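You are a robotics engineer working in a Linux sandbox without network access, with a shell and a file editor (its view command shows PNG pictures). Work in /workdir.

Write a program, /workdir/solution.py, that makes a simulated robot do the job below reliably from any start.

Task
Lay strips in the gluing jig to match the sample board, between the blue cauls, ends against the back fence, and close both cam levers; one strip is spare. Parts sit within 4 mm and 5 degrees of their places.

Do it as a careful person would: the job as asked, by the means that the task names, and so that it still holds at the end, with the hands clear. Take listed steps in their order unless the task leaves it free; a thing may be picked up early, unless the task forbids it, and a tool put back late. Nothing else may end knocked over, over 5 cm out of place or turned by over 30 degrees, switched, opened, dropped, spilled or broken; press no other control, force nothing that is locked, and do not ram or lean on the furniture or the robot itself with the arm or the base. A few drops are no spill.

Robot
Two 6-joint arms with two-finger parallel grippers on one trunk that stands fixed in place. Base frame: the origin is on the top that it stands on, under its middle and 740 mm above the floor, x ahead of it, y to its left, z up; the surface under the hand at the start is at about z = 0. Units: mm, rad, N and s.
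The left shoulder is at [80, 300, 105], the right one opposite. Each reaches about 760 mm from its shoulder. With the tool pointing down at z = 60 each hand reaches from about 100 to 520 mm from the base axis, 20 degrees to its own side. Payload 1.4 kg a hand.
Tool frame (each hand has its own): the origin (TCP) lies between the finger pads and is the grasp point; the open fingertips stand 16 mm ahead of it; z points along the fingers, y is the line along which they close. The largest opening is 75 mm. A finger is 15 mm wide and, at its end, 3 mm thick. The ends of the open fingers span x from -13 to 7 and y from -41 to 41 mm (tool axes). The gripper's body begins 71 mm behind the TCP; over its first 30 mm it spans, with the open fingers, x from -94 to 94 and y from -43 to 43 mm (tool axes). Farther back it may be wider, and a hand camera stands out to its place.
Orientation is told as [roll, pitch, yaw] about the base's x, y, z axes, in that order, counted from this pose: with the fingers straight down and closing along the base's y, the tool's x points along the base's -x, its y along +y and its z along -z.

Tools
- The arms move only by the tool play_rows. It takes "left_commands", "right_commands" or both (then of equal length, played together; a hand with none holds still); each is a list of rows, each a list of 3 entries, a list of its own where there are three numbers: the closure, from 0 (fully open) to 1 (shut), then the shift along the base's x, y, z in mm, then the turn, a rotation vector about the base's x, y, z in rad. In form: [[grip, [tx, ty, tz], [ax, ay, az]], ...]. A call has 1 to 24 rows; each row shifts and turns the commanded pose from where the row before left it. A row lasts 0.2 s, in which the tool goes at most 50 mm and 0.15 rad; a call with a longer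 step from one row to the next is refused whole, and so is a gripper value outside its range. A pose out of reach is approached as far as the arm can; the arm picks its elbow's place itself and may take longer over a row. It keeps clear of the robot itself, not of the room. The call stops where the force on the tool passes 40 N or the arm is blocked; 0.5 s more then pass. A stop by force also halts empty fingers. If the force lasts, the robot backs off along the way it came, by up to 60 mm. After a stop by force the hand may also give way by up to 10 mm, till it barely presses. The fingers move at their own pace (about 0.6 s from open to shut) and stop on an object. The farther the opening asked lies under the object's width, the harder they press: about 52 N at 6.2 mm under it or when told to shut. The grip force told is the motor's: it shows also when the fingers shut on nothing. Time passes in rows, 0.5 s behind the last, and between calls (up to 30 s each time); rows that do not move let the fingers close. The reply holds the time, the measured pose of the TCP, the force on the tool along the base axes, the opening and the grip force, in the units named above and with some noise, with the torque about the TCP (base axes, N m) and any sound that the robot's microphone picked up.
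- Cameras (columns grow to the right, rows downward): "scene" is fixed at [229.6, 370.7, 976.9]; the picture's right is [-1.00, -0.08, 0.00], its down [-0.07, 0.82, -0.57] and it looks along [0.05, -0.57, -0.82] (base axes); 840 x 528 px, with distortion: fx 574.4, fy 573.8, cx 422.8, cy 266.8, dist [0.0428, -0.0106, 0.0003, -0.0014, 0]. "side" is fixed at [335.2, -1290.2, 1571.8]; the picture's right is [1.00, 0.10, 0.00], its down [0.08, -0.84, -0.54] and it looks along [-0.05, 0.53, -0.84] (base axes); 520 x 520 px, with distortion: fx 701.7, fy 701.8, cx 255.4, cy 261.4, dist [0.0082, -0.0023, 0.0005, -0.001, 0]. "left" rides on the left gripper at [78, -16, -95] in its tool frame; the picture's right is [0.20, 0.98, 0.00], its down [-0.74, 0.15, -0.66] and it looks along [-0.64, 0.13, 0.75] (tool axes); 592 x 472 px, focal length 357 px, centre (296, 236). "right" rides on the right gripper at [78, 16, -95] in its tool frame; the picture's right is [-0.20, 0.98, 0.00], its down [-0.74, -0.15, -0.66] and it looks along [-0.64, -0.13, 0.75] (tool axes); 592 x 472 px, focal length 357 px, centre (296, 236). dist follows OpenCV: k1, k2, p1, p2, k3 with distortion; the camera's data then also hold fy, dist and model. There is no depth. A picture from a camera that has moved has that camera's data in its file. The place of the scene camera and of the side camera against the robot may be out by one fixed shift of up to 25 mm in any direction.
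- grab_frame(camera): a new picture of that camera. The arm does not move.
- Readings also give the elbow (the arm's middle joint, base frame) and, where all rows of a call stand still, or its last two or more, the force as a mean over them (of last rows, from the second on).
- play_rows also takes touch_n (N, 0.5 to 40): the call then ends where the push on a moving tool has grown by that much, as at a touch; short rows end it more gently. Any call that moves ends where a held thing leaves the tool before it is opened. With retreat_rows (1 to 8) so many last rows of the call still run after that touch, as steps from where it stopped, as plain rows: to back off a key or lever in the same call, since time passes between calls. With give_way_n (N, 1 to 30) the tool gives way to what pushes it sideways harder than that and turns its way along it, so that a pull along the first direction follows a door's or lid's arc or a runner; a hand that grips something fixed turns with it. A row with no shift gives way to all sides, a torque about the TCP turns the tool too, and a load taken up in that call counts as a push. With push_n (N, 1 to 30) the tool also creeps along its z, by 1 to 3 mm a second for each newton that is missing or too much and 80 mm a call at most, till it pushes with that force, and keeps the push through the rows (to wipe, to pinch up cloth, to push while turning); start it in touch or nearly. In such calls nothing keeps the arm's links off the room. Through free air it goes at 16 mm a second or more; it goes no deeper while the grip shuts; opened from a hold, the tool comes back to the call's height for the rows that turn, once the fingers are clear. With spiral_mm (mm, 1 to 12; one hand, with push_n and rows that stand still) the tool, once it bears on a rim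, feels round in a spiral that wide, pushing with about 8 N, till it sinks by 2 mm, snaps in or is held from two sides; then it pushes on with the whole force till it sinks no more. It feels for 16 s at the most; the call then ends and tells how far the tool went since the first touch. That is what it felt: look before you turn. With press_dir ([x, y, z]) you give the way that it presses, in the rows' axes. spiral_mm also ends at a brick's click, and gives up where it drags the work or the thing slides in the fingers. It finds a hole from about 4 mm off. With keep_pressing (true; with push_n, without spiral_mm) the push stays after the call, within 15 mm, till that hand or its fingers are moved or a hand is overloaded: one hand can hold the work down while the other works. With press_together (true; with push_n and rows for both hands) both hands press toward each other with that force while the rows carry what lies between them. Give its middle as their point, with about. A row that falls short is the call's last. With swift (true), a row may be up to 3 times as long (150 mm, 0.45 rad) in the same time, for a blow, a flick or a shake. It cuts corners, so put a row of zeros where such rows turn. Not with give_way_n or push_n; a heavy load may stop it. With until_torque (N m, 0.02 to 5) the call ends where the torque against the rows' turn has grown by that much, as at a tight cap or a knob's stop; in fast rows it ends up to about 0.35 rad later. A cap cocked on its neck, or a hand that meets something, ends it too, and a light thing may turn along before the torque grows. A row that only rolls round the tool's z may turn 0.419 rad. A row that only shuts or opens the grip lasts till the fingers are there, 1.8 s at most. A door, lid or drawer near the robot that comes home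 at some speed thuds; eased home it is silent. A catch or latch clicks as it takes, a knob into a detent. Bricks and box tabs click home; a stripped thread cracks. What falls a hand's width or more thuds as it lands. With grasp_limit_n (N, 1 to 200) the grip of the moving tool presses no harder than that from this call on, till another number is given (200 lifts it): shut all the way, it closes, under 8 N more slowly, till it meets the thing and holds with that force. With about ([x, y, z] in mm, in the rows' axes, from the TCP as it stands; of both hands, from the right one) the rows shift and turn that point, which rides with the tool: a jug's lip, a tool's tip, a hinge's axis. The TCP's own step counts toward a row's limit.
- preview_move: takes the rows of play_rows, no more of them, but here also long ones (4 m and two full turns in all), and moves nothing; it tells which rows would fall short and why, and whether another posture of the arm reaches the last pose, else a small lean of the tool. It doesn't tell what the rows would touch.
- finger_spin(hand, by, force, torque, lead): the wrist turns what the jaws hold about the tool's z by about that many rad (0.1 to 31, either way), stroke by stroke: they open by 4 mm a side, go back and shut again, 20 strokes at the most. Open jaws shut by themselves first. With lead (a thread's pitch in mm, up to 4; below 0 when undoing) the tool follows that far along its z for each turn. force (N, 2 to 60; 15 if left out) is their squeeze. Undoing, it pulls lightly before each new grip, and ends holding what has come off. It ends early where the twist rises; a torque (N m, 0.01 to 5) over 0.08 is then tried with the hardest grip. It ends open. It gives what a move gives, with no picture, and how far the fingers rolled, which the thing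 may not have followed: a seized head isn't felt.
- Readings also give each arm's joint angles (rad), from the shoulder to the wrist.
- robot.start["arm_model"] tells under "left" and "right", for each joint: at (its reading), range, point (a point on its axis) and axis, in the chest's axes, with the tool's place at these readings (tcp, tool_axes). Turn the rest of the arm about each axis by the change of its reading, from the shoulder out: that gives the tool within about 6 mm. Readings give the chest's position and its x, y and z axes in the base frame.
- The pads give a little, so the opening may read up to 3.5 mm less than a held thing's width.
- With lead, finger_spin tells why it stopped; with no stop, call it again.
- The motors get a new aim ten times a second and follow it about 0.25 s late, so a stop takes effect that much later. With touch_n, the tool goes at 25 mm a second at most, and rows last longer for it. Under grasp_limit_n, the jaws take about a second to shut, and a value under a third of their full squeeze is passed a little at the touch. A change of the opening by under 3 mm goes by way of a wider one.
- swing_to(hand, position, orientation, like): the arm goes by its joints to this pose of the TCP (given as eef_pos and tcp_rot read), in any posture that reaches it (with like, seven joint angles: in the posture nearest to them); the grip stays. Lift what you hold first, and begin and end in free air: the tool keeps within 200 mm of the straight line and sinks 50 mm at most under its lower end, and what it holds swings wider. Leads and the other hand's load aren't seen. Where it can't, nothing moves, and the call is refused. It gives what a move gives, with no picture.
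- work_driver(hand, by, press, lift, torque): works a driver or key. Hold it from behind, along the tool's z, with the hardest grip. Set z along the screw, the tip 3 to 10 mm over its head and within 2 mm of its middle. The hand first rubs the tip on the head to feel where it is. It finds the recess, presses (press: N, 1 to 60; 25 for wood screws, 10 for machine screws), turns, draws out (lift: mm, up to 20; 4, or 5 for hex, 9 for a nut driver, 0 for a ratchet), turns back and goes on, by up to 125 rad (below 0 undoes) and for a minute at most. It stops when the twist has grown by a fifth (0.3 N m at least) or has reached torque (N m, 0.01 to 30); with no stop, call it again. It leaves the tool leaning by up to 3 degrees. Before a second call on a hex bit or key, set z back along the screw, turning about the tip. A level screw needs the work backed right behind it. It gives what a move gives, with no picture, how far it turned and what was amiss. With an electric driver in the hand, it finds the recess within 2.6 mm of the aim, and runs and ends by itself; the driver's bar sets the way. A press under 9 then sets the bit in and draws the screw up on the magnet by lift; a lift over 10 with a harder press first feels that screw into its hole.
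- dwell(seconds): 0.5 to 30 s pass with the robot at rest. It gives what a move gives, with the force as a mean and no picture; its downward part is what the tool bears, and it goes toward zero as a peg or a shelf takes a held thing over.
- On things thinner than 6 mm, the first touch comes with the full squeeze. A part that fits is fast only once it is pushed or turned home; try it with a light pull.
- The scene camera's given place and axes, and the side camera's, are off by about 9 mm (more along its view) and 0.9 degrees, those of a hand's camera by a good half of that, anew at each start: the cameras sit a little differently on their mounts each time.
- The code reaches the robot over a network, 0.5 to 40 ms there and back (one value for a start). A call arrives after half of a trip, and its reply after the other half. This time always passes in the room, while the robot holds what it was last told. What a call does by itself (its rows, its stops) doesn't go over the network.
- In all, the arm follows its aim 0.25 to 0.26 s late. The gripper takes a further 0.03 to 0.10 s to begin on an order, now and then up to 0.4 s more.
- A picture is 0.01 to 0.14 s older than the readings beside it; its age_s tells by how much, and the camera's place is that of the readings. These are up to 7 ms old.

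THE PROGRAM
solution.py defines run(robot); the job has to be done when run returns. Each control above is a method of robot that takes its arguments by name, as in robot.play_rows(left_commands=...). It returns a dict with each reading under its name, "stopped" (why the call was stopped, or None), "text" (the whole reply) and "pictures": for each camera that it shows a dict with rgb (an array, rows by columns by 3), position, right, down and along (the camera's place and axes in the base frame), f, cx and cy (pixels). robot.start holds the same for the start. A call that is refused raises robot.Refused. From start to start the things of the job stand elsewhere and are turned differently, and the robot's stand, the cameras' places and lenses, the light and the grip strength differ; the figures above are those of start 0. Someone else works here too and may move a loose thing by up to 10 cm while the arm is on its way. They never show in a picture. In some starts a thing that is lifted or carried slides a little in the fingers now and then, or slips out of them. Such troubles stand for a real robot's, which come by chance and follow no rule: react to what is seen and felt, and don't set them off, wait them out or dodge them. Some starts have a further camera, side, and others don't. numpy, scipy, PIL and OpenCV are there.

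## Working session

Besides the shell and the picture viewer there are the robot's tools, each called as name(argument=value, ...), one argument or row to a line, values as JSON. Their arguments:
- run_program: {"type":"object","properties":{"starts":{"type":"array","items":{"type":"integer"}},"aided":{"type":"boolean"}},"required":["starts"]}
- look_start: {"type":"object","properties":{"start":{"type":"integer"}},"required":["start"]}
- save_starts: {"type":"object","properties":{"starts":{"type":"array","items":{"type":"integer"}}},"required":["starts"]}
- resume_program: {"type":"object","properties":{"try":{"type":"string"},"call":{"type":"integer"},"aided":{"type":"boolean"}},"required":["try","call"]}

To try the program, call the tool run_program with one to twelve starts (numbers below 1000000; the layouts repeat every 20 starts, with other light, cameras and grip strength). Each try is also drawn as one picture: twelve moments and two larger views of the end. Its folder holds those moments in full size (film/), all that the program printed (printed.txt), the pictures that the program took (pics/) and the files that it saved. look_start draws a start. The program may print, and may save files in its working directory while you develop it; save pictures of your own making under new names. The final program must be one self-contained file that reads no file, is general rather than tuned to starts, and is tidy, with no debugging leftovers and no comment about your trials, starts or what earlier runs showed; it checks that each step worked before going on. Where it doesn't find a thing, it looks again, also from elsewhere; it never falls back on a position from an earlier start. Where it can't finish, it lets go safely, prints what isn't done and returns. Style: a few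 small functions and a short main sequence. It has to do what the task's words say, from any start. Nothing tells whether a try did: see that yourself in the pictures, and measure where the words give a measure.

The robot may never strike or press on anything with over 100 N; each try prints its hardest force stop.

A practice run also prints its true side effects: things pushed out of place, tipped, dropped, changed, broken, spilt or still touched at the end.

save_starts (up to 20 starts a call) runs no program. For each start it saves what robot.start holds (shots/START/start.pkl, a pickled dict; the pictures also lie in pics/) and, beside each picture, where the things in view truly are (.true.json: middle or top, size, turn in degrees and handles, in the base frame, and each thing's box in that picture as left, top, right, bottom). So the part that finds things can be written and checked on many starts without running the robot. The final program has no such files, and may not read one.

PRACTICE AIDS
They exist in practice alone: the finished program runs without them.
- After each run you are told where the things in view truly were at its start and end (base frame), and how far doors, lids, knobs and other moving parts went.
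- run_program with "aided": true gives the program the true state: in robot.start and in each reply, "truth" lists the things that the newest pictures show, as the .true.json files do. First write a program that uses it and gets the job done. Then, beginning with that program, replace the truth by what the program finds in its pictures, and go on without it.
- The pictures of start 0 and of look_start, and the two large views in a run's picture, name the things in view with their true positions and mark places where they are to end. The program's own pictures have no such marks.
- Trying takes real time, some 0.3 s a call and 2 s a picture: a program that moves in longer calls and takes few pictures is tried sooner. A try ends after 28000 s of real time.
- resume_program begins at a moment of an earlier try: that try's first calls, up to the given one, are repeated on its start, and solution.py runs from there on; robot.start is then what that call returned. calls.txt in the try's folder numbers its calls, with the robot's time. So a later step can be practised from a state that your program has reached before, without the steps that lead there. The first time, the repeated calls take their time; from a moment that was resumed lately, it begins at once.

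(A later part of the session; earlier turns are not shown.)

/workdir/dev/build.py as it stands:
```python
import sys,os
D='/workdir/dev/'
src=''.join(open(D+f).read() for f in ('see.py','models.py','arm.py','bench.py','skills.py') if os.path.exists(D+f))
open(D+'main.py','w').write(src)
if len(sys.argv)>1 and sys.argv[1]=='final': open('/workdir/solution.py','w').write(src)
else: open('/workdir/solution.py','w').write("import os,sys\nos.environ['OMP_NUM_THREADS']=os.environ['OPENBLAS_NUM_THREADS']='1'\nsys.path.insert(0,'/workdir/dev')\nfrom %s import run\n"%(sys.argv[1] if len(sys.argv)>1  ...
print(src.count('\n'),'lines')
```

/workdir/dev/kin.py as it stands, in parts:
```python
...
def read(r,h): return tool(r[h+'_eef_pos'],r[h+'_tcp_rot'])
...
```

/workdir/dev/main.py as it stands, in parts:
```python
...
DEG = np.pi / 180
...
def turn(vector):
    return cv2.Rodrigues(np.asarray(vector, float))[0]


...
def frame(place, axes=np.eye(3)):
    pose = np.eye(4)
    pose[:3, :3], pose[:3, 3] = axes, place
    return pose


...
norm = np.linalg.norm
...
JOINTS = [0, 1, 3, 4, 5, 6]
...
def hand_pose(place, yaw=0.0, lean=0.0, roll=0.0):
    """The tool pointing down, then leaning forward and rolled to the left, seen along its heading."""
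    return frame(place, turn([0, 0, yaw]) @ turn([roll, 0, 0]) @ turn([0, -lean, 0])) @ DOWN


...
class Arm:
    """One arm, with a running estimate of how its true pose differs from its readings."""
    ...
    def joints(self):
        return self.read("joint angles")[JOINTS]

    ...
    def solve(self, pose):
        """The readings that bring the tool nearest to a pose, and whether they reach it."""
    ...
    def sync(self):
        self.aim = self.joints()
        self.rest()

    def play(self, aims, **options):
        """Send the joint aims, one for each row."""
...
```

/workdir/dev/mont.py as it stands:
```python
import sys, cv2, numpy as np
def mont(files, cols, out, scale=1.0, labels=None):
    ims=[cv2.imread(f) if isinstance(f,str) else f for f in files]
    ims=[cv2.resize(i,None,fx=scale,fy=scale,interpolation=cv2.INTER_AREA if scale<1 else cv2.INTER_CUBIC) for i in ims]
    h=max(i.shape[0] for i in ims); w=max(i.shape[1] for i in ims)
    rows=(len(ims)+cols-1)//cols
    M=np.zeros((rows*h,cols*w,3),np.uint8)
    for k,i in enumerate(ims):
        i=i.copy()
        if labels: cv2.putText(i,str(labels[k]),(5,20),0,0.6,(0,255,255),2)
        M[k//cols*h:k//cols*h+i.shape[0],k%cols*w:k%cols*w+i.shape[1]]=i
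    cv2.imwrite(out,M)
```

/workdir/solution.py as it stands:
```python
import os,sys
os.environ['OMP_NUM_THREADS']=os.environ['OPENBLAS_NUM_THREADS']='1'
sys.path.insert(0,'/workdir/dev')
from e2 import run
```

View /workdir/runs/008_start0/film.png

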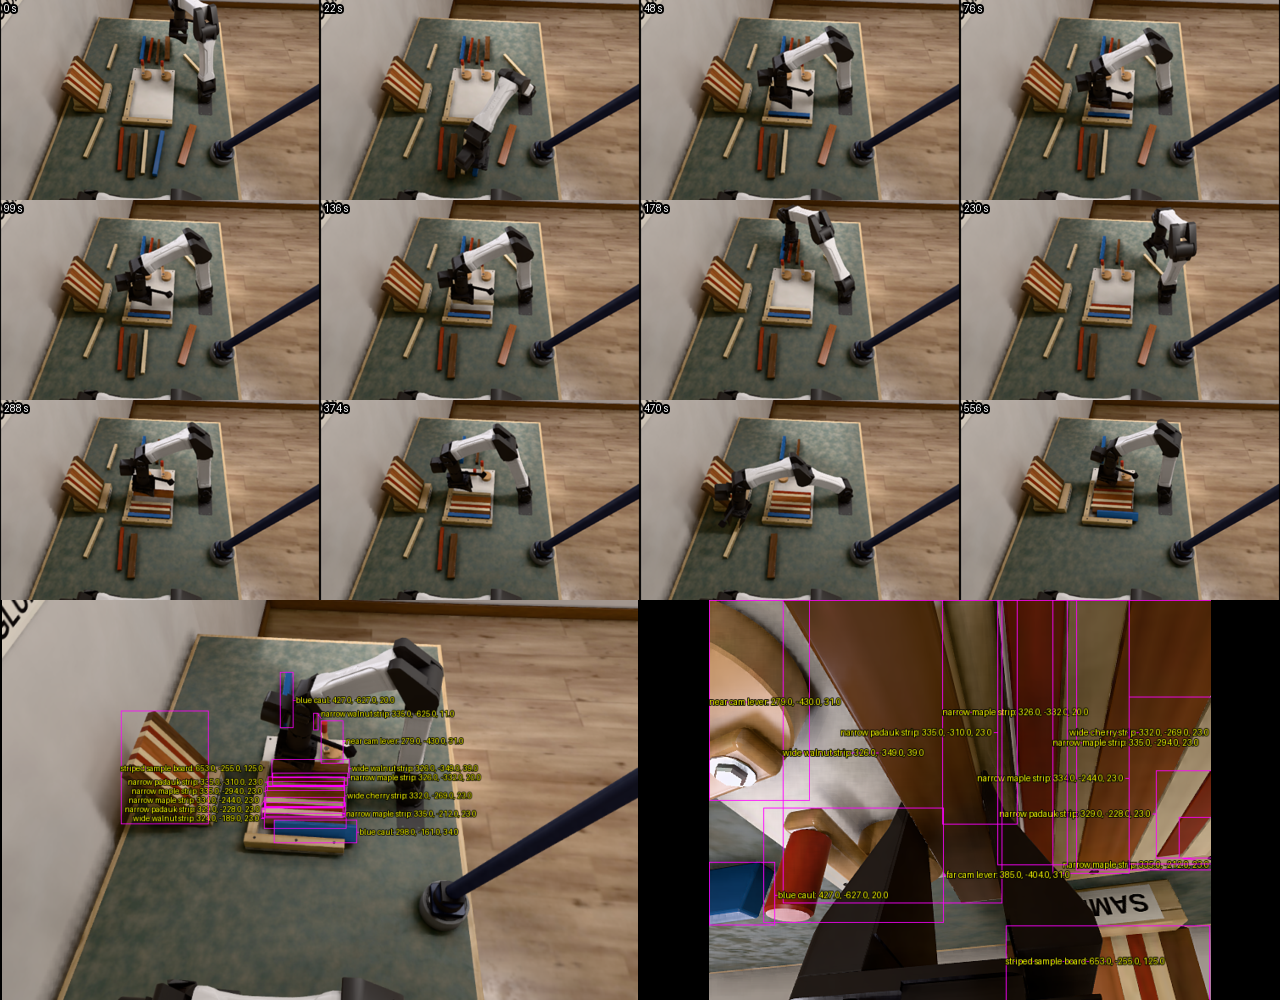

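```bash
cd /workdir; python3 -c "
import sys; sys.path.insert(0,'dev')
from mont import mont
mont([f'runs/008_start0/o{k:02}.png' for k in (38,39,40,49,50,51,52,53)],4,'view/a.png',.72,[38,39,40,49,50,51,52,53])
import pickle,numpy as np
L=pickle.load(open('runs/008_start0/log.pkl','rb'))
for i in list(range(206,226))+list(range(273,295)):
    n,kw,r=L[i]
    if n=='play_rows': print(i+1,len(kw['right_commands']),np.round(r['right_eef_pos']).tolist(),np.round(np.degrees(r['right_tcp_rot'])).tolist(),np.round(r['right_force']).tolist(),r['right_width'])
    else: print(i+1,n,[(t['name'][:8],t.get('now',t['centre'])) for t in r['truth'] if 'lever' in t['name'] or 'caul' in t['name']])
"
```

```text
207 21 [589.0, -594.0, 101.0] [-23.0, 8.0, 83.0] [0.0, 0.0, 0.0] 75.1
208 grab_frame [('blue cau', [339.0, -150.0, 32.0]), ('blue cau', [427.0, -627.0, 20.0]), ('far cam ', 0.0), ('near cam', 0.0)]
209 6 [594.0, -554.0, 40.0] [-17.0, 7.0, 83.0] [-9.0, 4.0, -2.0] 35.9
210 grab_frame [('blue cau', [339.0, -150.0, 32.0]), ('blue cau', [427.0, -627.0, 20.0]), ('far cam ', 0.0), ('near cam', 0.0)]
211 2 [594.0, -556.0, 44.0] [-18.0, 7.0, 83.0] [-0.0, 1.0, 0.0] 35.9
212 2 [598.0, -558.0, 46.0] [-19.0, 7.0, 83.0] [-4.0, 2.0, 1.0] 35.9
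213 2 [600.0, -556.0, 44.0] [-19.0, 7.0, 84.0] [-6.0, 2.0, 0.0] 35.9
214 2 [598.0, -558.0, 36.0] [-18.0, 7.0, 83.0] [-5.0, 2.0, -0.0] 35.9
215 2 [598.0, -555.0, 36.0] [-18.0, 7.0, 84.0] [2.0, -3.0, -1.0] 35.9
216 4 [598.0, -558.0, 22.0] [-19.0, 7.0, 83.0] [3.0, -2.0, 0.0] 35.9
217 2 [599.0, -558.0, 22.0] [-19.0, 7.0, 83.0] [-4.0, 1.0, 0.0] 35.9
218 2 [602.0, -557.0, 16.0] [-19.0, 7.0, 83.0] [-1.0, 1.0, 4.0] 35.9
219 2 [601.0, -559.0, 16.0] [-19.0, 7.0, 83.0] [-5.0, 3.0, 3.0] 35.9
220 2 [602.0, -558.0, 16.0] [-19.0, 7.0, 83.0] [-7.0, 4.0, 2.0] 35.8
221 3 [602.0, -557.0, 13.0] [-19.0, 7.0, 83.0] [-6.0, 1.0, 3.0] 15.3
222 8 [598.0, -556.0, 38.0] [-16.0, 7.0, 84.0] [2.0, -0.0, -0.0] 15.3
223 24 [320.0, -293.0, 87.0] [1.0, 16.0, -2.0] [-4.0, 0.0, -2.0] 15.3
224 1 [320.0, -293.0, 87.0] [1.0, 16.0, -1.0] [-4.0, -2.0, -3.0] 15.3
225 grab_frame [('blue cau', [339.0, -150.0, 32.0]), ('blue cau', [427.0, -627.0, 20.0]), ('far cam ', 100.0), ('near cam', 0.0)]
226 2 [329.0, -292.0, 80.0] [2.0, 13.0, -2.0] [1.0, 0.0, 1.0] 15.3
274 15 [562.0, -130.0, 107.0] [-15.0, -9.0, 83.0] [-3.0, -2.0, -1.0] 74.9
275 grab_frame [('blue cau', [339.0, -150.0, 32.0]), ('blue cau', [427.0, -627.0, 20.0]), ('far cam ', 100.0), ('near cam', 0.0)]
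276 24 [563.0, -95.0, 76.0] [-14.0, 9.0, 136.0] [-3.0, -2.0, -1.0] 44.1
277 24 [513.0, -123.0, 50.0] [8.0, -11.0, 22.0] [-8.0, -2.0, -2.0] 44.1
278 24 [561.0, -110.0, 76.0] [6.0, 21.0, -81.0] [-2.0, -1.0, 1.0] 44.1
279 15 [574.0, -84.0, 50.0] [6.0, 10.0, -97.0] [2.0, -0.0, 0.0] 44.1
280 grab_frame [('blue cau', [339.0, -150.0, 32.0]), ('blue cau', [427.0, -627.0, 20.0]), ('far cam ', 100.0)]
281 3 [584.0, -83.0, 56.0] [8.0, 11.0, -97.0] [-2.0, -1.0, 0.0] 44.1
282 2 [578.0, -84.0, 34.0] [5.0, 10.0, -98.0] [-8.0, -2.0, -1.0] 44.1
283 2 [580.0, -83.0, 38.0] [5.0, 10.0, -98.0] [-1.0, 0.0, -1.0] 44.1
284 2 [580.0, -83.0, 38.0] [5.0, 10.0, -98.0] [-1.0, -1.0, -2.0] 44.1
285 2 [584.0, -82.0, 44.0] [6.0, 10.0, -98.0] [2.0, 1.0, -1.0] 44.1
286 5 [568.0, -86.0, 18.0] [4.0, 10.0, -98.0] [1.0, -0.0, 1.0] 44.1
287 3 [590.0, -80.0, 24.0] [8.0, 12.0, -97.0] [-8.0, -3.0, -0.0] 44.0
288 2 [583.0, -82.0, 18.0] [7.0, 10.0, -98.0] [-4.0, -1.0, 1.0] 44.0
289 2 [582.0, -82.0, 18.0] [6.0, 10.0, -98.0] [-3.0, -2.0, 1.0] 44.0
290 2 [582.0, -82.0, 18.0] [6.0, 10.0, -98.0] [1.0, -0.0, 4.0] 44.0
291 3 [582.0, -82.0, 17.0] [6.0, 10.0, -98.0] [1.0, 0.0, 2.0] 15.1
292 7 [585.0, -81.0, 75.0] [8.0, 11.0, -97.0] [-0.0, -0.0, 1.0] 15.1
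293 23 [365.0, -323.0, 83.0] [1.0, 13.0, -2.0] [-5.0, 1.0, -2.0] 15.1
294 grab_frame [('blue cau', [298.0, -163.0, 33.0]), ('blue cau', [427.0, -627.0, 20.0]), ('far cam ', 100.0), ('near cam', 0.0)]
295 2 [370.0, -327.0, 77.0] [1.0, 14.0, -2.0] [-6.0, 1.0, -2.0] 15.1
```

View /workdir/view/a.png

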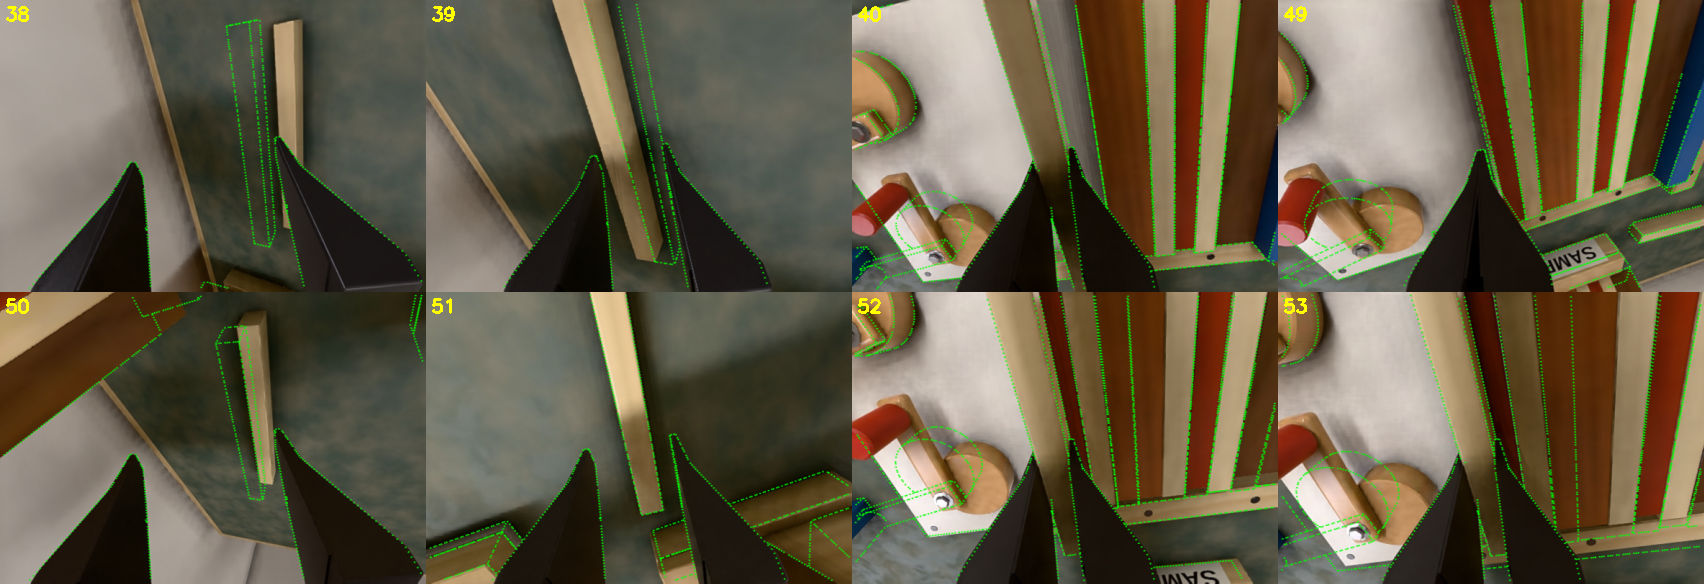

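```bash
cd /workdir/dev; cat > t5.py <<'EOF'
import os; os.environ['OMP_NUM_THREADS']='1'
from rec import *
from kin import read
L=pickle.load(open('/workdir/runs/008_start0/log.pkl','rb'))
class R: start=pickle.load(open('/workdir/shots/0/start.pkl','rb'))
a=Arm(R,'right'); cmd=None
for i,(n,kw,r) in enumerate(L[:294]):
    if n=='swing_to': cmd=read({'right_eef_pos':kw['position'],'right_tcp_rot':kw['orientation']},'right')
    if n=='play_rows':
        for g,t,v in kw['right_commands']:
            cmd=frame(cmd[:3,3]+t,turn(v)@cmd[:3,:3])
            if i+1 in(222,223,293): print(i+1,cmd[:3,3],np.degrees(a.solve(cmd)[0]))
        if i+1 in(221,222,223,292,293): print('  read',np.array(r['right_eef_pos']),np.degrees(r['right_joint angles'])[JOINTS])
EOF
python3 t5.py
```

```text
  read [ 602.5 -556.8   13.3] [ -20.6   62.4   39.9   57.9   92.3 -105.6]
222 [ 597.  -554.6    2.7] [ -20.6   64.9   36.6   61.5   92.3 -105.2]
222 [ 597.2 -554.6   13.2] [ -20.6   65.4   33.1   64.4   92.3 -105.2]
222 [ 597.2 -554.6   23.7] [ -20.6   66.4   28.9   67.7   92.3 -105.2]
222 [ 597.8 -554.9   29.9] [ -20.6   67.9   24.3   70.6   92.3 -105.2]
222 [ 598.  -554.9   34.7] [ -20.6   69.5   20.1   73.2   92.3 -105.2]
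222 [ 597.5 -554.8   38.6] [ -20.6   70.6   17.1   75.2   92.3 -105.2]
222 [ 596.7 -554.5   41.8] [ -20.6   70.4   16.6   75.8   92.3 -105.2]
222 [ 596.7 -554.5   41.8] [ -20.6   70.4   16.6   75.8   92.3 -105.2]
  read [ 598.5 -555.6   37.9] [ -20.7   70.6   17.2   74.8   92.3 -105.6]
223 [ 579.8 -546.4   53. ] [ -20.6   65.6   22.6   77.6   91.8 -105.2]
223 [ 570.5 -542.5   68.3] [ -20.6   61.4   27.1   77.7   91.7 -105.2]
223 [ 559.9 -538.1   83.4] [ -20.6   57.    31.9   77.8   91.5 -105.2]
223 [ 547.3 -532.9   98.3] [ -20.6   52.5   36.8   77.9   91.4 -105.2]
223 [ 532.9 -527.   112.9] [ -20.6   47.6   42.1   77.9   91.2 -105.2]
223 [ 515.8 -520.1  127. ] [ -20.6   42.5   47.6   78.    91.1 -105.2]
223 [ 496.7 -512.4  140.2] [ -20.6   37.1   53.5   78.    90.9 -105.2]
223 [ 478.3 -500.5  149.1] [ -20.1   32.3   58.9   78.1   90.7 -103.4]
223 [ 467.5 -484.3  147.3] [-18.5  30.5  61.6  78.3  90.6 -95.4]
223 [ 455.7 -467.4  145.4] [-16.9  28.7  64.5  78.5  90.5 -87.1]
223 [ 443.  -449.9  143.6] [-15.2  26.8  67.4  78.7  90.3 -78.7]
223 [ 429.6 -432.2  142. ] [-13.6  24.9  70.3  78.9  90.2 -70.1]
223 [ 415.8 -414.5  140.4] [-11.9  22.9  73.2  79.1  90.  -61.6]
223 [ 401.8 -397.2  139. ] [-10.2  21.   76.1  79.3  89.9 -53.1]
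223 [ 388.  -380.4  137.7] [ -8.6  19.2  78.9  79.6  89.7 -44.8]
223 [ 374.5 -364.4  136.5] [ -7.1  17.4  81.7  79.8  89.6 -36.8]
223 [ 361.6 -349.4  135.4] [ -5.6  15.7  84.3  79.9  89.5 -29.2]
223 [ 349.4 -335.5  134.4] [ -4.2  14.   86.8  80.1  89.3 -21.9]
223 [ 337.8 -322.8  133.4] [ -2.8  12.5  89.1  80.3  89.2 -15. ]
223 [ 327.  -311.   132.3] [-1.5 11.  91.4 80.5 89.1 -8.5]
223 [ 316.9 -300.3  131.2] [-0.3  9.6 93.5 80.6 89.  -2.3]
223 [ 310.  -291.9  127.1] [ 0.6  9.6 94.8 80.9 88.8  2.6]
223 [ 319.  -290.8  107. ] [ 0.6 16.9 92.1 81.9 88.4  2.5]
223 [ 321.6 -289.7   88.5] [ 0.6 22.8 90.5 82.9 88.1  2.5]
  read [ 320.  -293.1   87. ] [ 0.2 21.8 91.9 81.8 88.5  1.7]
  read [584.8 -81.1  75.2] [ 16.7  66.8  15.7  85.4  83.2 115.5]
293 [579.7 -94.1  79.4] [ 15.6  64.7  18.4  85.5  83.8 110.1]
293 [ 573.7 -104.1   83.8] [ 14.7  62.4  21.5  85.3  84.1 105.1]
293 [ 566.9 -114.7   88.2] [ 13.8  59.9  25.1  84.8  84.4 100. ]
293 [ 559.  -126.    92.6] [12.8 57.4 28.7 84.4 84.7 94.6]
293 [ 550.  -138.3   97. ] [11.8 54.7 32.3 84.1 85.  88.9]
293 [ 539.6 -151.4  101.5] [10.7 51.9 36.2 83.7 85.4 82.8]
293 [ 527.7 -165.5  105.9] [ 9.5 48.9 40.3 83.3 85.7 76.4]
293 [ 514.5 -180.4  110.2] [ 8.3 45.8 44.5 83.  86.1 69.6]
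293 [ 499.9 -195.9  114.3] [ 7.1 42.6 48.9 82.6 86.5 62.5]
293 [ 484.  -211.7  118.1] [ 5.8 39.3 53.4 82.2 86.9 55.3]
293 [ 467.2 -227.6  121.5] [ 4.5 36.  58.  81.9 87.4 48. ]
293 [ 449.8 -243.2  124.5] [ 3.2 32.6 62.5 81.5 87.8 40.6]
293 [ 432.2 -258.2  126.8] [ 1.9 29.4 67.  81.1 88.2 33.4]
293 [ 414.5 -272.4  128.6] [ 0.6 26.2 71.4 80.8 88.6 26.3]
293 [ 397.3 -285.6  129.8] [-0.6 23.1 75.6 80.4 88.9 19.5]
293 [ 380.7 -297.6  130.5] [-1.7 20.2 79.5 80.1 89.3 13.1]
293 [ 365.  -308.5  130.6] [-2.8 17.4 83.3 79.8 89.6  7. ]
293 [ 350.1 -318.3  130.3] [-3.8 14.8 86.8 79.5 90.   1.3]
293 [ 340.9 -325.6  127.1] [-4.6 13.9 88.9 79.5 90.2 -3.1]
293 [ 353.3 -326.6  114. ] [-4.6 20.8 83.9 81.9 90.2 -3.1]
293 [ 361.2 -324.7   99.2] [-4.6 26.1 80.9 83.2 89.3 -3.1]
293 [ 367.6 -325.3   83.6] [-4.6 31.3 77.9 84.5 89.3 -3.1]
293 [ 367.6 -325.3   83.6] [-4.6 31.3 77.9 84.5 89.3 -3.1]
  read [ 365.3 -323.1   82.6] [-4.3 29.7 80.1 82.8 89.5 -2.2]
```

```bash
cd /workdir/dev; cat > e3.py <<'EOF'
import pickle,numpy as np,cv2
def run(robot):
    L=pickle.load(open('/workdir/runs/008_start0/log.pkl','rb'))
    k=222 if robot.start['right_eef_pos'][1]<-400 else 292
    rows=L[k][1]['right_commands']
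    for i in range(0,len(rows),4):
        r=robot.play_rows(right_commands=rows[i:i+4]); g=robot.grab_frame(camera='scene')
        p=np.array(r['right_eef_pos']); t=min([t for t in g['truth'] if 'maple' in t['name']],key=lambda t:np.linalg.norm(p-t['centre']))
        print(i,p.round(),np.degrees(r['right_tcp_rot']).round(),t['centre'],t['tilt'],[(t['name'][:3],t.get('now',t['centre'])) for t in g['truth'] if 'far cam' in t['name'] or 'caul' in t['name']])
EOF
python3 build.py e3; sed -n '220,226p' ../runs/008_start0/calls.txt
```

```text
861 lines
220 352.3 s play_rows
221 353.6 s play_rows
222 355.8 s play_rows
223 363.3 s play_rows
224 364.1 s play_rows
225 364.1 s grab_frame
226 366.1 s play_rows
```

resume_program(
  try="008_start0",
  call=222,
  aided=true,
)

```text
start 0: the program ran to its end; ended at 363 s after 12 calls; force stops 0; side effects: gj strip8 is still touched; picture: runs/009_start0/film.png
truly, at the start (base frame, mm): blue caul middle [277.0, 19.0, 20.0], turned -5.0 degrees; wide walnut strip middle [279.0, -656.0, 11.0], turned 2.0 degrees; narrow maple strip middle [341.0, 13.0, 11.0], turned 2.0 degrees; narrow padauk strip middle [381.0, -635.0, 11.0], turned 179.0 degrees; narrow maple strip middle [584.0, -38.0, 11.0], turned -8.0 degrees; wide cherry strip middle [150.0, -34.0, 11.0], turned -16.0 degrees; narrow maple strip middle [117.0, -522.0, 11.0], turned 35.0 degrees; narrow padauk strip middle [450.0, 7.0, 11.0], turned 7.0 degrees; narrow maple strip middle [603.0, -562.0, 11.0], turned -3.0 degrees; wide walnut strip middle [392.0, 36.0, 11.0], turned 4.0 degrees; blue caul middle [427.0, -627.0, 20.0], turned 1.0 degrees; narrow walnut strip middle [335.0, -625.0, 11.0], turned 1.0 degrees; near cam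 lever middle [279.0, -430.0, 31.0], turned to 0.0 degrees (shut 0.0, open 100.0); far cam lever middle [389.0, -430.0, 31.0], turned to 0.0 degrees (shut 0.0, open 100.0)
truly, at the end (base frame, mm): blue caul middle [340.0, -150.0, 32.0], turned -90.0 degrees; wide walnut strip middle [333.0, -175.0, 23.0], turned 90.0 degrees; narrow maple strip middle [340.0, -198.0, 23.0], turned -90.0 degrees; narrow padauk strip middle [336.0, -214.0, 23.0], turned -90.0 degrees; narrow maple strip middle [584.0, -38.0, 11.0], turned -8.0 degrees; wide cherry strip middle [339.0, -255.0, 23.0], turned -90.0 degrees; narrow maple strip middle [340.0, -230.0, 23.0], turned 90.0 degrees; narrow padauk strip middle [450.0, 7.0, 11.0], turned 7.0 degrees; narrow maple strip middle [316.0, -297.0, 69.0], turned -89.0 degrees; wide walnut strip middle [392.0, 36.0, 11.0], turned 4.0 degrees; blue caul middle [427.0, -627.0, 20.0], turned 1.0 degrees; near cam lever middle [279.0, -430.0, 31.0], turned to 0.0 degrees (shut 0.0, open 100.0); far cam lever middle [389.0, -430.0, 31.0], turned to 0.0 degrees (shut 0.0, open 100.0); narrow walnut strip middle [335.0, -625.0, 11.0], turned 1.0 degrees; striped sample board middle [653.0, -255.0, 125.0], turned -90.0 degrees
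truly, parts that move: near cam lever turns from 0 (shut) to 100 (open) degrees: 0 at the start, 0 to 0 on the way, 0 at the end; far cam lever turns from 0 (shut) to 100 (open) degrees: 0 at the start, 0 to 0 on the way, 0 at the end
0 [ 552. -537.   90.] [-12.   5.  84.] [533.0, -534.0, 57.0] 13 [('blu', [340.0, -150.0, 32.0]), ('blu', [427.0, -627.0, 20.0]), ('far', 0.0)]
4 [ 483. -507.  140.] [-9.  4. 84.] [457.0, -505.0, 94.0] 9 [('blu', [340.0, -150.0, 32.0]), ('blu', [427.0, -627.0, 20.0]), ('far', 0.0)]
8 [ 435. -437.  132.] [-4. -1. 59.] [433.0, -443.0, 121.0] 14 [('blu', [340.0, -150.0, 32.0]), ('blu', [427.0, -627.0, 20.0]), ('far', 0.0)]
12 [ 382. -370.  132.] [-0. -1. 32.] [381.0, -374.0, 121.0] 14 [('blu', [340.0, -150.0, 32.0]), ('blu', [427.0, -627.0, 20.0]), ('far', 0.0)]
16 [ 336. -316.  128.] [1. 2. 9.] [334.0, -319.0, 115.0] 12 [('blu', [340.0, -150.0, 32.0]), ('blu', [427.0, -627.0, 20.0]), ('far', 0.0)]
20 [ 319. -295.   86.] [ 1. 16. -1.] [316.0, -297.0, 69.0] 2 [('blu', [340.0, -150.0, 32.0]), ('blu', [427.0, -627.0, 20.0]), ('far', 0.0)]
```

```bash
cd /workdir/dev; cat > t6.py <<'EOF'
import pickle,numpy as np,sys
L=pickle.load(open(f'/workdir/runs/{sys.argv[1]}/log.pkl','rb')); last=None
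for i,(n,kw,r) in enumerate(L):
    if n=='grab_frame':
        S=sorted([t for t in r['truth'] if 'size' in t and 290<t['centre'][0]<345 and -400<t['centre'][1]<-140 and t['centre'][2]<36],key=lambda t:-t['centre'][1])
        s=' '.join(f"{t['centre'][0]:.0f}/{t['centre'][1]:.0f}" for t in S)
        if S and s!=last and i>40 and i<280: print(i+1,s); last=s
print(L[222][2]['text'][:600]); print(L[224][2]['text'][:400])
EOF
python3 t6.py 008_start0; cd ..; ls runs/009_start0/pics | tr '\n' ' '; python3 -c "
import sys,glob; sys.path.insert(0,'dev')
from mont import mont
import cv2
F=sorted(glob.glob('runs/009_start0/pics/*_scene.png'))[-7:-1]
mont([cv2.imread(f)[0:300,180:600] for f in F],3,'view/a.png',1.3,[f[-13:-10] for f in F])"
```

```text
42 339/-154
59 339/-154 326/-189
65 339/-154 334/-190
72 339/-150 335/-175
96 339/-150 335/-175 326/-210
102 339/-150 335/-175 340/-210
109 339/-150 335/-175 340/-198
133 339/-150 335/-175 340/-198 325/-225
139 339/-150 335/-175 340/-198 335/-225
146 339/-150 335/-175 340/-198 335/-214
161 339/-150 335/-175 340/-198 335/-214 326/-240
167 339/-150 335/-175 340/-198 335/-214 339/-241
174 339/-150 335/-175 340/-198 335/-214 339/-230
194 339/-150 335/-175 340/-198 335/-214 339/-230 329/-268
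200 339/-150 335/-175 340/-198 335/-214 339/-230 337/-268
206 339/-150 335/-175 340/-198 335/-214 339/-230 338/-255
228 339/-150 335/-175 340/-198 335/-214 339/-230 338/-255 327/-293
234 339/-150 335/-175 340/-198 335/-214 339/-230 338/-255 340/-293
241 339/-150 335/-175 340/-198 335/-214 339/-230 338/-255 340/-281
259 339/-150 335/-175 340/-198 335/-214 339/-230 338/-255 340/-281 327/-310
265 339/-150 335/-175 340/-198 335/-214 339/-230 338/-255 340/-281 340/-310
273 339/-150 335/-175 340/-198 335/-214 339/-230 338/-255 340/-280 340/-296
clock: 363.3
left_eef_pos: [396.9, 293.6, 115.3]
left_tcp_rot: [-0.012, 0.012, 0.007]
left_force: [0.1, 0.3, -0.1]
left_wrist_torque: [-0.01, -0.01, 0.02]
left_width: 74.9
left_finger_force: 0.1
left_joint angles: [0.01, 0.436, 0.0, 1.332, 1.386, 1.557, 0.017]
left_elbow: [190.9, 300.0, 344.8]
right_eef_pos: [320.0, -293.1, 87.0]
right_tcp_rot: [0.017, 0.272, -0.028]
right_force: [-3.5, 0.2, -1.7]
right_wrist_torque: [-0.06, -0.02, 0.04]
right_width: 15.3
right_finger_force: 52.4
right_joint angles: [0.003, 0.38, 0.0, 1.604, 1.428, 1.545, 0.03]
right_elbow: [178.5, -298.1, 353.0]
right joints 
taken
261_scene.json 261_scene.png 263_scene.json 263_scene.png 265_scene.json 265_scene.png 267_scene.json 267_scene.png 269_scene.json 269_scene.png 271_scene.json 271_scene.png 
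```

View /workdir/view/a.png

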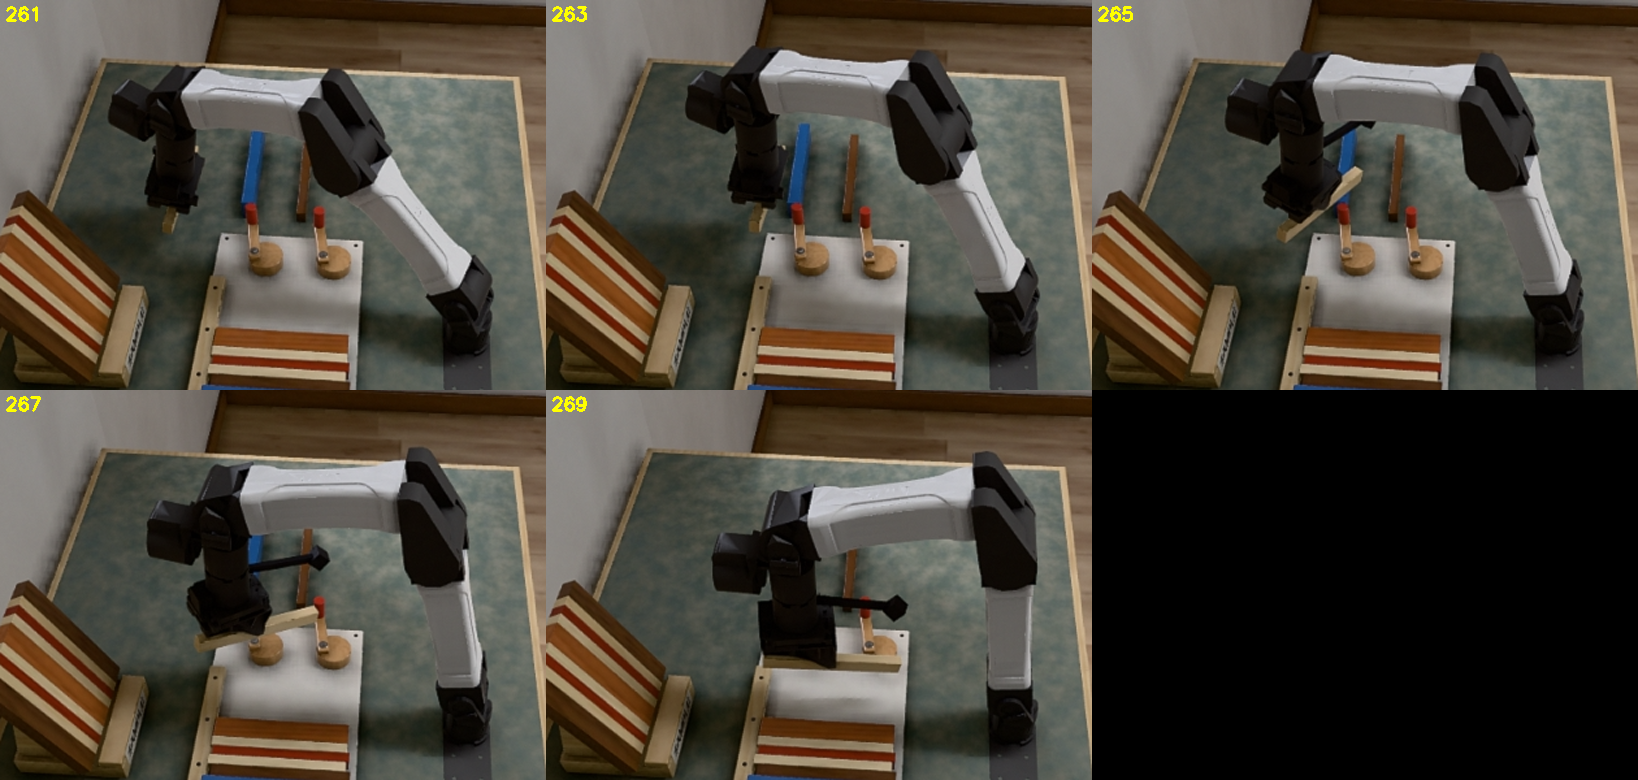

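```bash
cd /workdir/dev; cat > e3.py <<'EOF'
import pickle,numpy as np,cv2
def run(robot):
    L=pickle.load(open('/workdir/runs/008_start0/log.pkl','rb'))
    rows=L[222][1]['right_commands']
    def show(tag,r):
        g=robot.grab_frame(camera='scene')
        p=np.array(r['right_eef_pos']); t=min([t for t in g['truth'] if 'maple' in t['name']],key=lambda t:np.linalg.norm(p-t['centre']))
        print(tag,r['clock'],p.round(),np.degrees(r['right_joint angles']).round(1)[[1,3,4]],np.round(r['right_force']),t['centre'],t['tilt'],g['pictures']['scene']['age_s'])
    show('s',robot.start)
    for i in range(0,12,4):
        show(i,robot.play_rows(right_commands=rows[i:i+4]))
        for k in range(2): show('  ',robot.dwell(seconds=.5))
EOF
python3 build.py e3
```

```text
861 lines
```

resume_program(
  try="008_start0",
  call=222,
  aided=true,
)

```text
start 0: the program ran to its end; ended at 366 s after 19 calls; force stops 0; side effects: gj strip8 is still touched; picture: runs/010_start0/film.png
truly, at the start (base frame, mm): blue caul middle [277.0, 19.0, 20.0], turned -5.0 degrees; wide walnut strip middle [279.0, -656.0, 11.0], turned 2.0 degrees; narrow maple strip middle [341.0, 13.0, 11.0], turned 2.0 degrees; narrow padauk strip middle [381.0, -635.0, 11.0], turned 179.0 degrees; narrow maple strip middle [584.0, -38.0, 11.0], turned -8.0 degrees; wide cherry strip middle [150.0, -34.0, 11.0], turned -16.0 degrees; narrow maple strip middle [117.0, -522.0, 11.0], turned 35.0 degrees; narrow padauk strip middle [450.0, 7.0, 11.0], turned 7.0 degrees; narrow maple strip middle [603.0, -562.0, 11.0], turned -3.0 degrees; wide walnut strip middle [392.0, 36.0, 11.0], turned 4.0 degrees; blue caul middle [427.0, -627.0, 20.0], turned 1.0 degrees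; narrow walnut strip middle [335.0, -625.0, 11.0], turned 1.0 degrees; near cam lever middle [279.0, -430.0, 31.0], turned to 0.0 degrees (shut 0.0, open 100.0); far cam lever middle [389.0, -430.0, 31.0], turned to 0.0 degrees (shut 0.0, open 100.0)
truly, at the end (base frame, mm): blue caul middle [340.0, -150.0, 32.0], turned -90.0 degrees; wide walnut strip middle [333.0, -175.0, 23.0], turned 90.0 degrees; narrow maple strip middle [340.0, -198.0, 23.0], turned -90.0 degrees; narrow padauk strip middle [336.0, -214.0, 23.0], turned -90.0 degrees; narrow maple strip middle [584.0, -38.0, 11.0], turned -8.0 degrees; wide cherry strip middle [339.0, -255.0, 23.0], turned -90.0 degrees; narrow maple strip middle [340.0, -230.0, 23.0], turned 90.0 degrees; narrow padauk strip middle [450.0, 7.0, 11.0], turned 7.0 degrees; narrow maple strip middle [437.0, -442.0, 128.0], turned -32.0 degrees; wide walnut strip middle [392.0, 36.0, 11.0], turned 4.0 degrees; blue caul middle [427.0, -627.0, 20.0], turned 1.0 degrees; far cam lever middle [389.0, -430.0, 31.0], turned to 0.0 degrees (shut 0.0, open 100.0); near cam lever middle [279.0, -430.0, 31.0], turned to 0.0 degrees (shut 0.0, open 100.0); narrow walnut strip middle [335.0, -625.0, 11.0], turned 1.0 degrees; striped sample board middle [653.0, -255.0, 125.0], turned -90.0 degrees
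truly, parts that move: near cam lever turns from 0 (shut) to 100 (open) degrees: 0 at the start, 0 to 0 on the way, 0 at the end; far cam lever turns from 0 (shut) to 100 (open) degrees: 0 at the start, 0 to 0 on the way, 0 at the end
s 355.1 [ 594. -554.   29.] [70.8 18.4 75. ] [ 3. -1. -1.] [608.0, -565.0, 57.0] 23 0.045
0 356.5 [ 554. -538.   91.] [54.  35.8 76.6] [ 6. -2.  1.] [534.0, -534.0, 55.0] 13 0.057
   357.6 [ 546. -534.   99.] [52.6 36.4 78.4] [-6.  3. -2.] [539.0, -536.0, 83.0] 14 0.082
   358.7 [ 546. -534.  101.] [52.6 36.  78.5] [-6.  3. -2.] [546.0, -539.0, 94.0] 16 0.051
4 360.1 [ 484. -506.  141.] [34.5 57.3 78.2] [ 5. -2.  2.] [480.0, -512.0, 128.0] 13 0.043
   361.2 [ 480. -505.  135.] [34.5 58.5 78.2] [ 1. -1. -1.] [480.0, -512.0, 128.0] 13 0.068
   362.3 [ 480. -505.  135.] [34.5 58.5 78.2] [ 2. -2. -1.] [480.0, -512.0, 128.0] 13 0.093
8 363.7 [ 439. -437.  137.] [27.3 67.9 79.3] [ 6. -1.  2.] [439.0, -443.0, 129.0] 15 0.095
   364.8 [ 437. -436.  136.] [27.2 68.2 79.3] [ 6. -2.  1.] [437.0, -442.0, 128.0] 15 0.053
   365.9 [ 437. -436.  136.] [27.2 68.2 79.3] [ 5. -2.  0.] [437.0, -442.0, 128.0] 15 0.068
```

```bash
cd /workdir/dev; cat > e3.py <<'EOF'
from rec import *
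def run(robot):
    R=type('R',(),{})(); R.start=pickle.load(open('/workdir/shots/0/start.pkl','rb')); R.play_rows=robot.play_rows; R.swing_to=robot.swing_to
    a=Arm(R,'right'); a.reply=robot.start; a.opening=0
    def z(r):
        p=np.array(r['right_eef_pos']); t=min([t for t in r['truth'] if 'maple' in t['name']],key=lambda t:np.linalg.norm(p-t['centre'])); return f"{p[2]:.0f}/{t['centre'][2]:.0f}"
    robot.grab_frame(camera='scene')
    def watch(tag,n=6):
        s=[z(a.reply)]; t0=a.reply['clock']
        for k in range(n): a.reply=robot.dwell(seconds=.5); s.append(z(a.reply))
        print(tag,round((a.reply['clock']-t0)/n,2),*s)
    watch('start',10); a.sync(); watch('sync',3)
    def smooth(goal,n):
        s=np.arange(1,n+1)/n; s=s-np.sin(2*np.pi*s)/(2*np.pi); q0=a.aim; a.play([q0+(goal-q0)*k for k in s])
    A=a.solve(hand_pose([590,-400,90],1.45,.2,.3))[0]; A=a.aim.copy(); A[1]-=8*DEG; A[2]+=8*DEG; B=A+np.array([0,-16,17,3,0,0])*DEG; smooth(A,10); watch('A',3)
    for n in (1*4,6,8,12):
        smooth(B,n); watch(f'in {n}',4); smooth(A,n); watch(f'out {n}',4)
    for n in (1,2,3,4):
        for d in (-3,3): smooth(a.aim+np.array([0,d,0,0,0,0])*DEG,n); watch(f'j2 {d} {n}',4)
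EOF
python3 build.py e3
```

```text
861 lines
```

resume_program(
  try="008_start0",
  call=222,
  aided=true,
)

```text
start 0: the program ran to its end; ended at 466 s after 99 calls; force stops 0; side effects: gj strip8 is still touched; picture: runs/011_start0/film.png
truly, at the start (base frame, mm): blue caul middle [277.0, 19.0, 20.0], turned -5.0 degrees; wide walnut strip middle [279.0, -656.0, 11.0], turned 2.0 degrees; narrow maple strip middle [341.0, 13.0, 11.0], turned 2.0 degrees; narrow padauk strip middle [381.0, -635.0, 11.0], turned 179.0 degrees; narrow maple strip middle [584.0, -38.0, 11.0], turned -8.0 degrees; wide cherry strip middle [150.0, -34.0, 11.0], turned -16.0 degrees; narrow maple strip middle [117.0, -522.0, 11.0], turned 35.0 degrees; narrow padauk strip middle [450.0, 7.0, 11.0], turned 7.0 degrees; narrow maple strip middle [603.0, -562.0, 11.0], turned -3.0 degrees; wide walnut strip middle [392.0, 36.0, 11.0], turned 4.0 degrees; blue caul middle [427.0, -627.0, 20.0], turned 1.0 degrees; narrow walnut strip middle [335.0, -625.0, 11.0], turned 1.0 degrees; near cam lever middle [279.0, -430.0, 31.0], turned to 0.0 degrees (shut 0.0, open 100.0); far cam lever middle [389.0, -430.0, 31.0], turned to 0.0 degrees (shut 0.0, open 100.0)
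truly, at the end (base frame, mm): blue caul middle [340.0, -150.0, 32.0], turned -90.0 degrees; wide walnut strip middle [333.0, -175.0, 23.0], turned 90.0 degrees; narrow maple strip middle [340.0, -198.0, 23.0], turned -90.0 degrees; narrow padauk strip middle [336.0, -214.0, 23.0], turned -90.0 degrees; narrow maple strip middle [584.0, -38.0, 11.0], turned -8.0 degrees; wide cherry strip middle [339.0, -255.0, 23.0], turned -90.0 degrees; narrow maple strip middle [340.0, -230.0, 23.0], turned 90.0 degrees; narrow padauk strip middle [450.0, 7.0, 11.0], turned 7.0 degrees; narrow maple strip middle [571.0, -551.0, 57.0], turned -3.0 degrees; wide walnut strip middle [392.0, 36.0, 11.0], turned 4.0 degrees; blue caul middle [427.0, -627.0, 20.0], turned 1.0 degrees; far cam lever middle [389.0, -430.0, 31.0], turned to 0.0 degrees (shut 0.0, open 100.0); narrow walnut strip middle [335.0, -625.0, 11.0], turned 1.0 degrees; striped sample board middle [653.0, -255.0, 125.0], turned -90.0 degrees; near cam lever middle [279.0, -430.0, 31.0], turned to 0.0 degrees (shut 0.0, open 100.0)
truly, parts that move: near cam lever turns from 0 (shut) to 100 (open) degrees: 0 at the start, 0 to 0 on the way, 0 at the end; far cam lever turns from 0 (shut) to 100 (open) degrees: 0 at the start, 0 to 0 on the way, 0 at the end
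start 1.04 29/58 26/18 26/18 26/18 26/18 26/18 26/18 26/18 26/18 26/18 26/18
sync 1.03 26/18 26/18 26/18 26/17
A 1.0 30/21 35/26 36/27 36/27
in 4 1.03 98/64 102/96 102/96 103/96 103/96
out 4 1.05 52/81 53/57 51/42 51/42 51/42
in 6 1.03 96/54 89/78 92/84 92/84 92/85
out 6 1.03 59/86 66/58 65/57 65/57 64/57
in 8 1.02 86/62 86/78 86/78 86/79 87/79
out 8 1.03 75/79 74/68 74/67 73/67 73/67
in 12 1.03 92/85 93/85 93/85 93/86 93/86
out 12 1.03 76/69 76/69 75/69 75/69 75/69
j2 -3 1 1.02 69/68 76/69 76/69 76/69 76/69
j2 3 1 1.02 65/56 64/57 64/57 64/57 64/57
j2 -3 2 1.02 69/62 70/62 70/62 70/62 70/63
j2 3 2 1.03 66/59 65/59 65/59 65/59 65/59
j2 -3 3 1.02 75/68 74/68 74/68 74/68 74/68
j2 3 3 1.03 68/63 72/65 71/64 71/64 71/64
j2 -3 4 1.03 66/61 69/61 69/61 70/61 70/62
j2 3 4 1.03 64/57 64/57 64/57 64/57 64/57
```

```bash
cd /workdir; ls runs/010_start0/pics | grep png | tr '\n' ' '; python3 -c "
import sys,glob; sys.path.insert(0,'dev')
from mont import mont
import cv2,numpy as np
F=sorted(glob.glob('runs/010_start0/pics/*_scene.png'))[-10:]
I=[cv2.imread(f)[20:280,230:600] for f in F]
def mix(a,b):
    a=cv2.cvtColor(a,cv2.COLOR_BGR2GRAY); b=cv2.cvtColor(b,cv2.COLOR_BGR2GRAY); return np.dstack([b,b,a])
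mont([mix(I[1],I[3]),mix(I[2],I[3])],2,'view/a.png',2.2)"; python3 - <<'EOF'
import pickle
L=pickle.load(open('/workdir/runs/008_start0/log.pkl','rb'))
print(L[222][2]['text'][560:1500])
EOF
```

```text
261_scene.png 263_scene.png 265_scene.png 267_scene.png 269_scene.png 271_scene.png 273_scene.png 275_scene.png 277_scene.png 279_scene.png ow: [178.5, -298.1, 353.0]
right joints allow a turn about the tool's z of: [2.094, -2.094]
chest position: [-0.0, -0.0, 105.0]
chest axes: [[1.0, 0.0, 0.0], [0.0, 1.0, 0.0], [0.0, 0.0, 1.0]]
```

View /workdir/view/a.png

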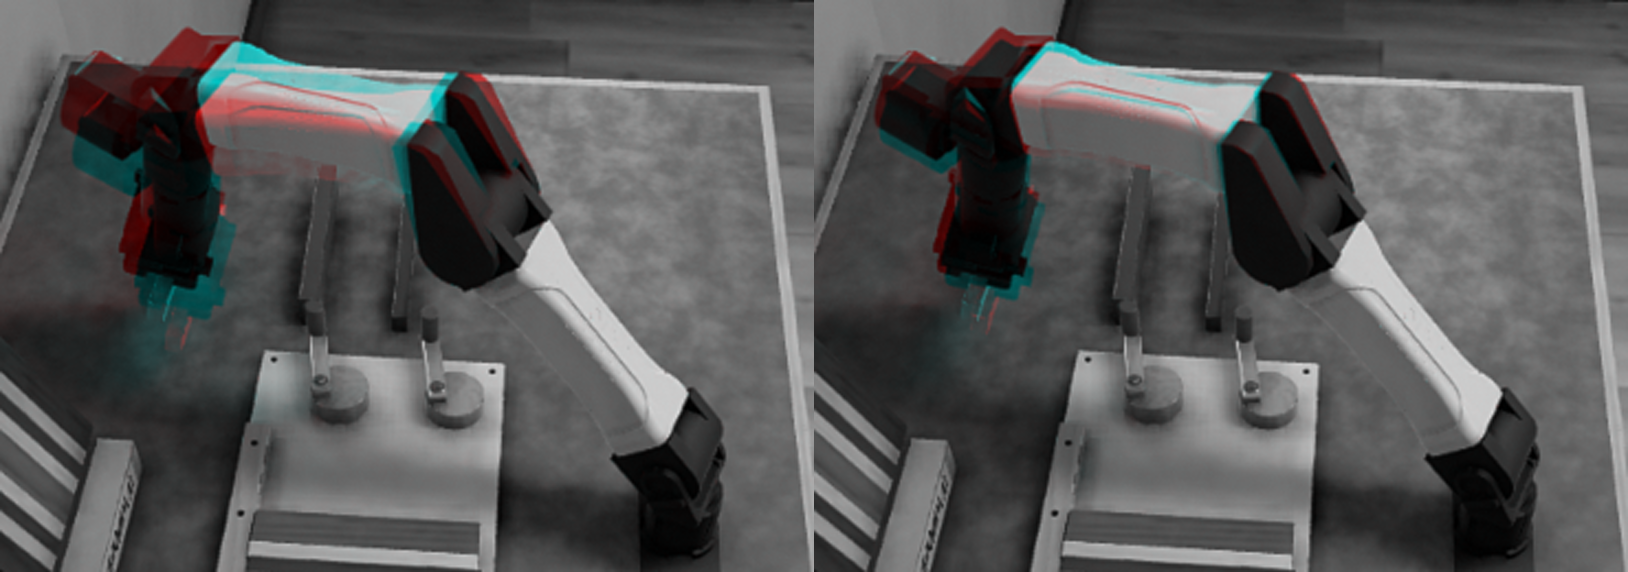

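```bash
cd /workdir/dev; cat > e3.py <<'EOF'
from rec import *
def run(robot):
    R=type('R',(),{})(); R.start=pickle.load(open('/workdir/shots/0/start.pkl','rb')); R.play_rows=robot.play_rows; R.swing_to=robot.swing_to
    a=Arm(R,'right'); a.reply=robot.start; a.opening=0
    def z(r):
        p=np.array(r['right_eef_pos']); t=min([t for t in r['truth'] if 'maple' in t['name']],key=lambda t:np.linalg.norm(p-t['centre'])); return np.array([p[2],t['centre'][2]-p[2],t['centre'][0]-p[0]])
    robot.grab_frame(camera='scene'); a.reply=robot.dwell(seconds=2); a.sync()
    def smooth(goal,n,still=0):
        s=np.arange(1,n+1)/n; s=s-np.sin(2*np.pi*s)/(2*np.pi); q0=a.aim; a.play([q0+(goal-q0)*k for k in s]+[goal]*still)
    def test(tag,A,d,n,stills):
        A=np.array(A)*DEG; B=A+np.array(d)*DEG; smooth(A,16,6); out=[]
        for k in stills:
            row=[]
            for G in (B,A):
                smooth(G,n,k); x=z(a.reply); a.reply=robot.dwell(seconds=3); y=z(a.reply); row.append(x-y)
            out.append(np.round(np.r_[row[0],row[1]]).astype(int).tolist())
        print(tag,np.degrees(a.joints()),y); print('  ',*out)
    test('far',[-20,58,28,75,92,-100],[0,-16,17,3,0,0],4,range(7))
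    test('far j2',[-20,58,28,75,92,-100],[0,-12,0,0,0,0],4,(0,2))
    test('far j3',[-20,45,28,75,92,-100],[0,0,14,0,0,0],4,(0,2))
    test('mid',[-5,25,70,75,92,-60],[0,-16,17,3,0,0],4,(0,1,2))
EOF
python3 build.py e3
```

```text
861 lines
```

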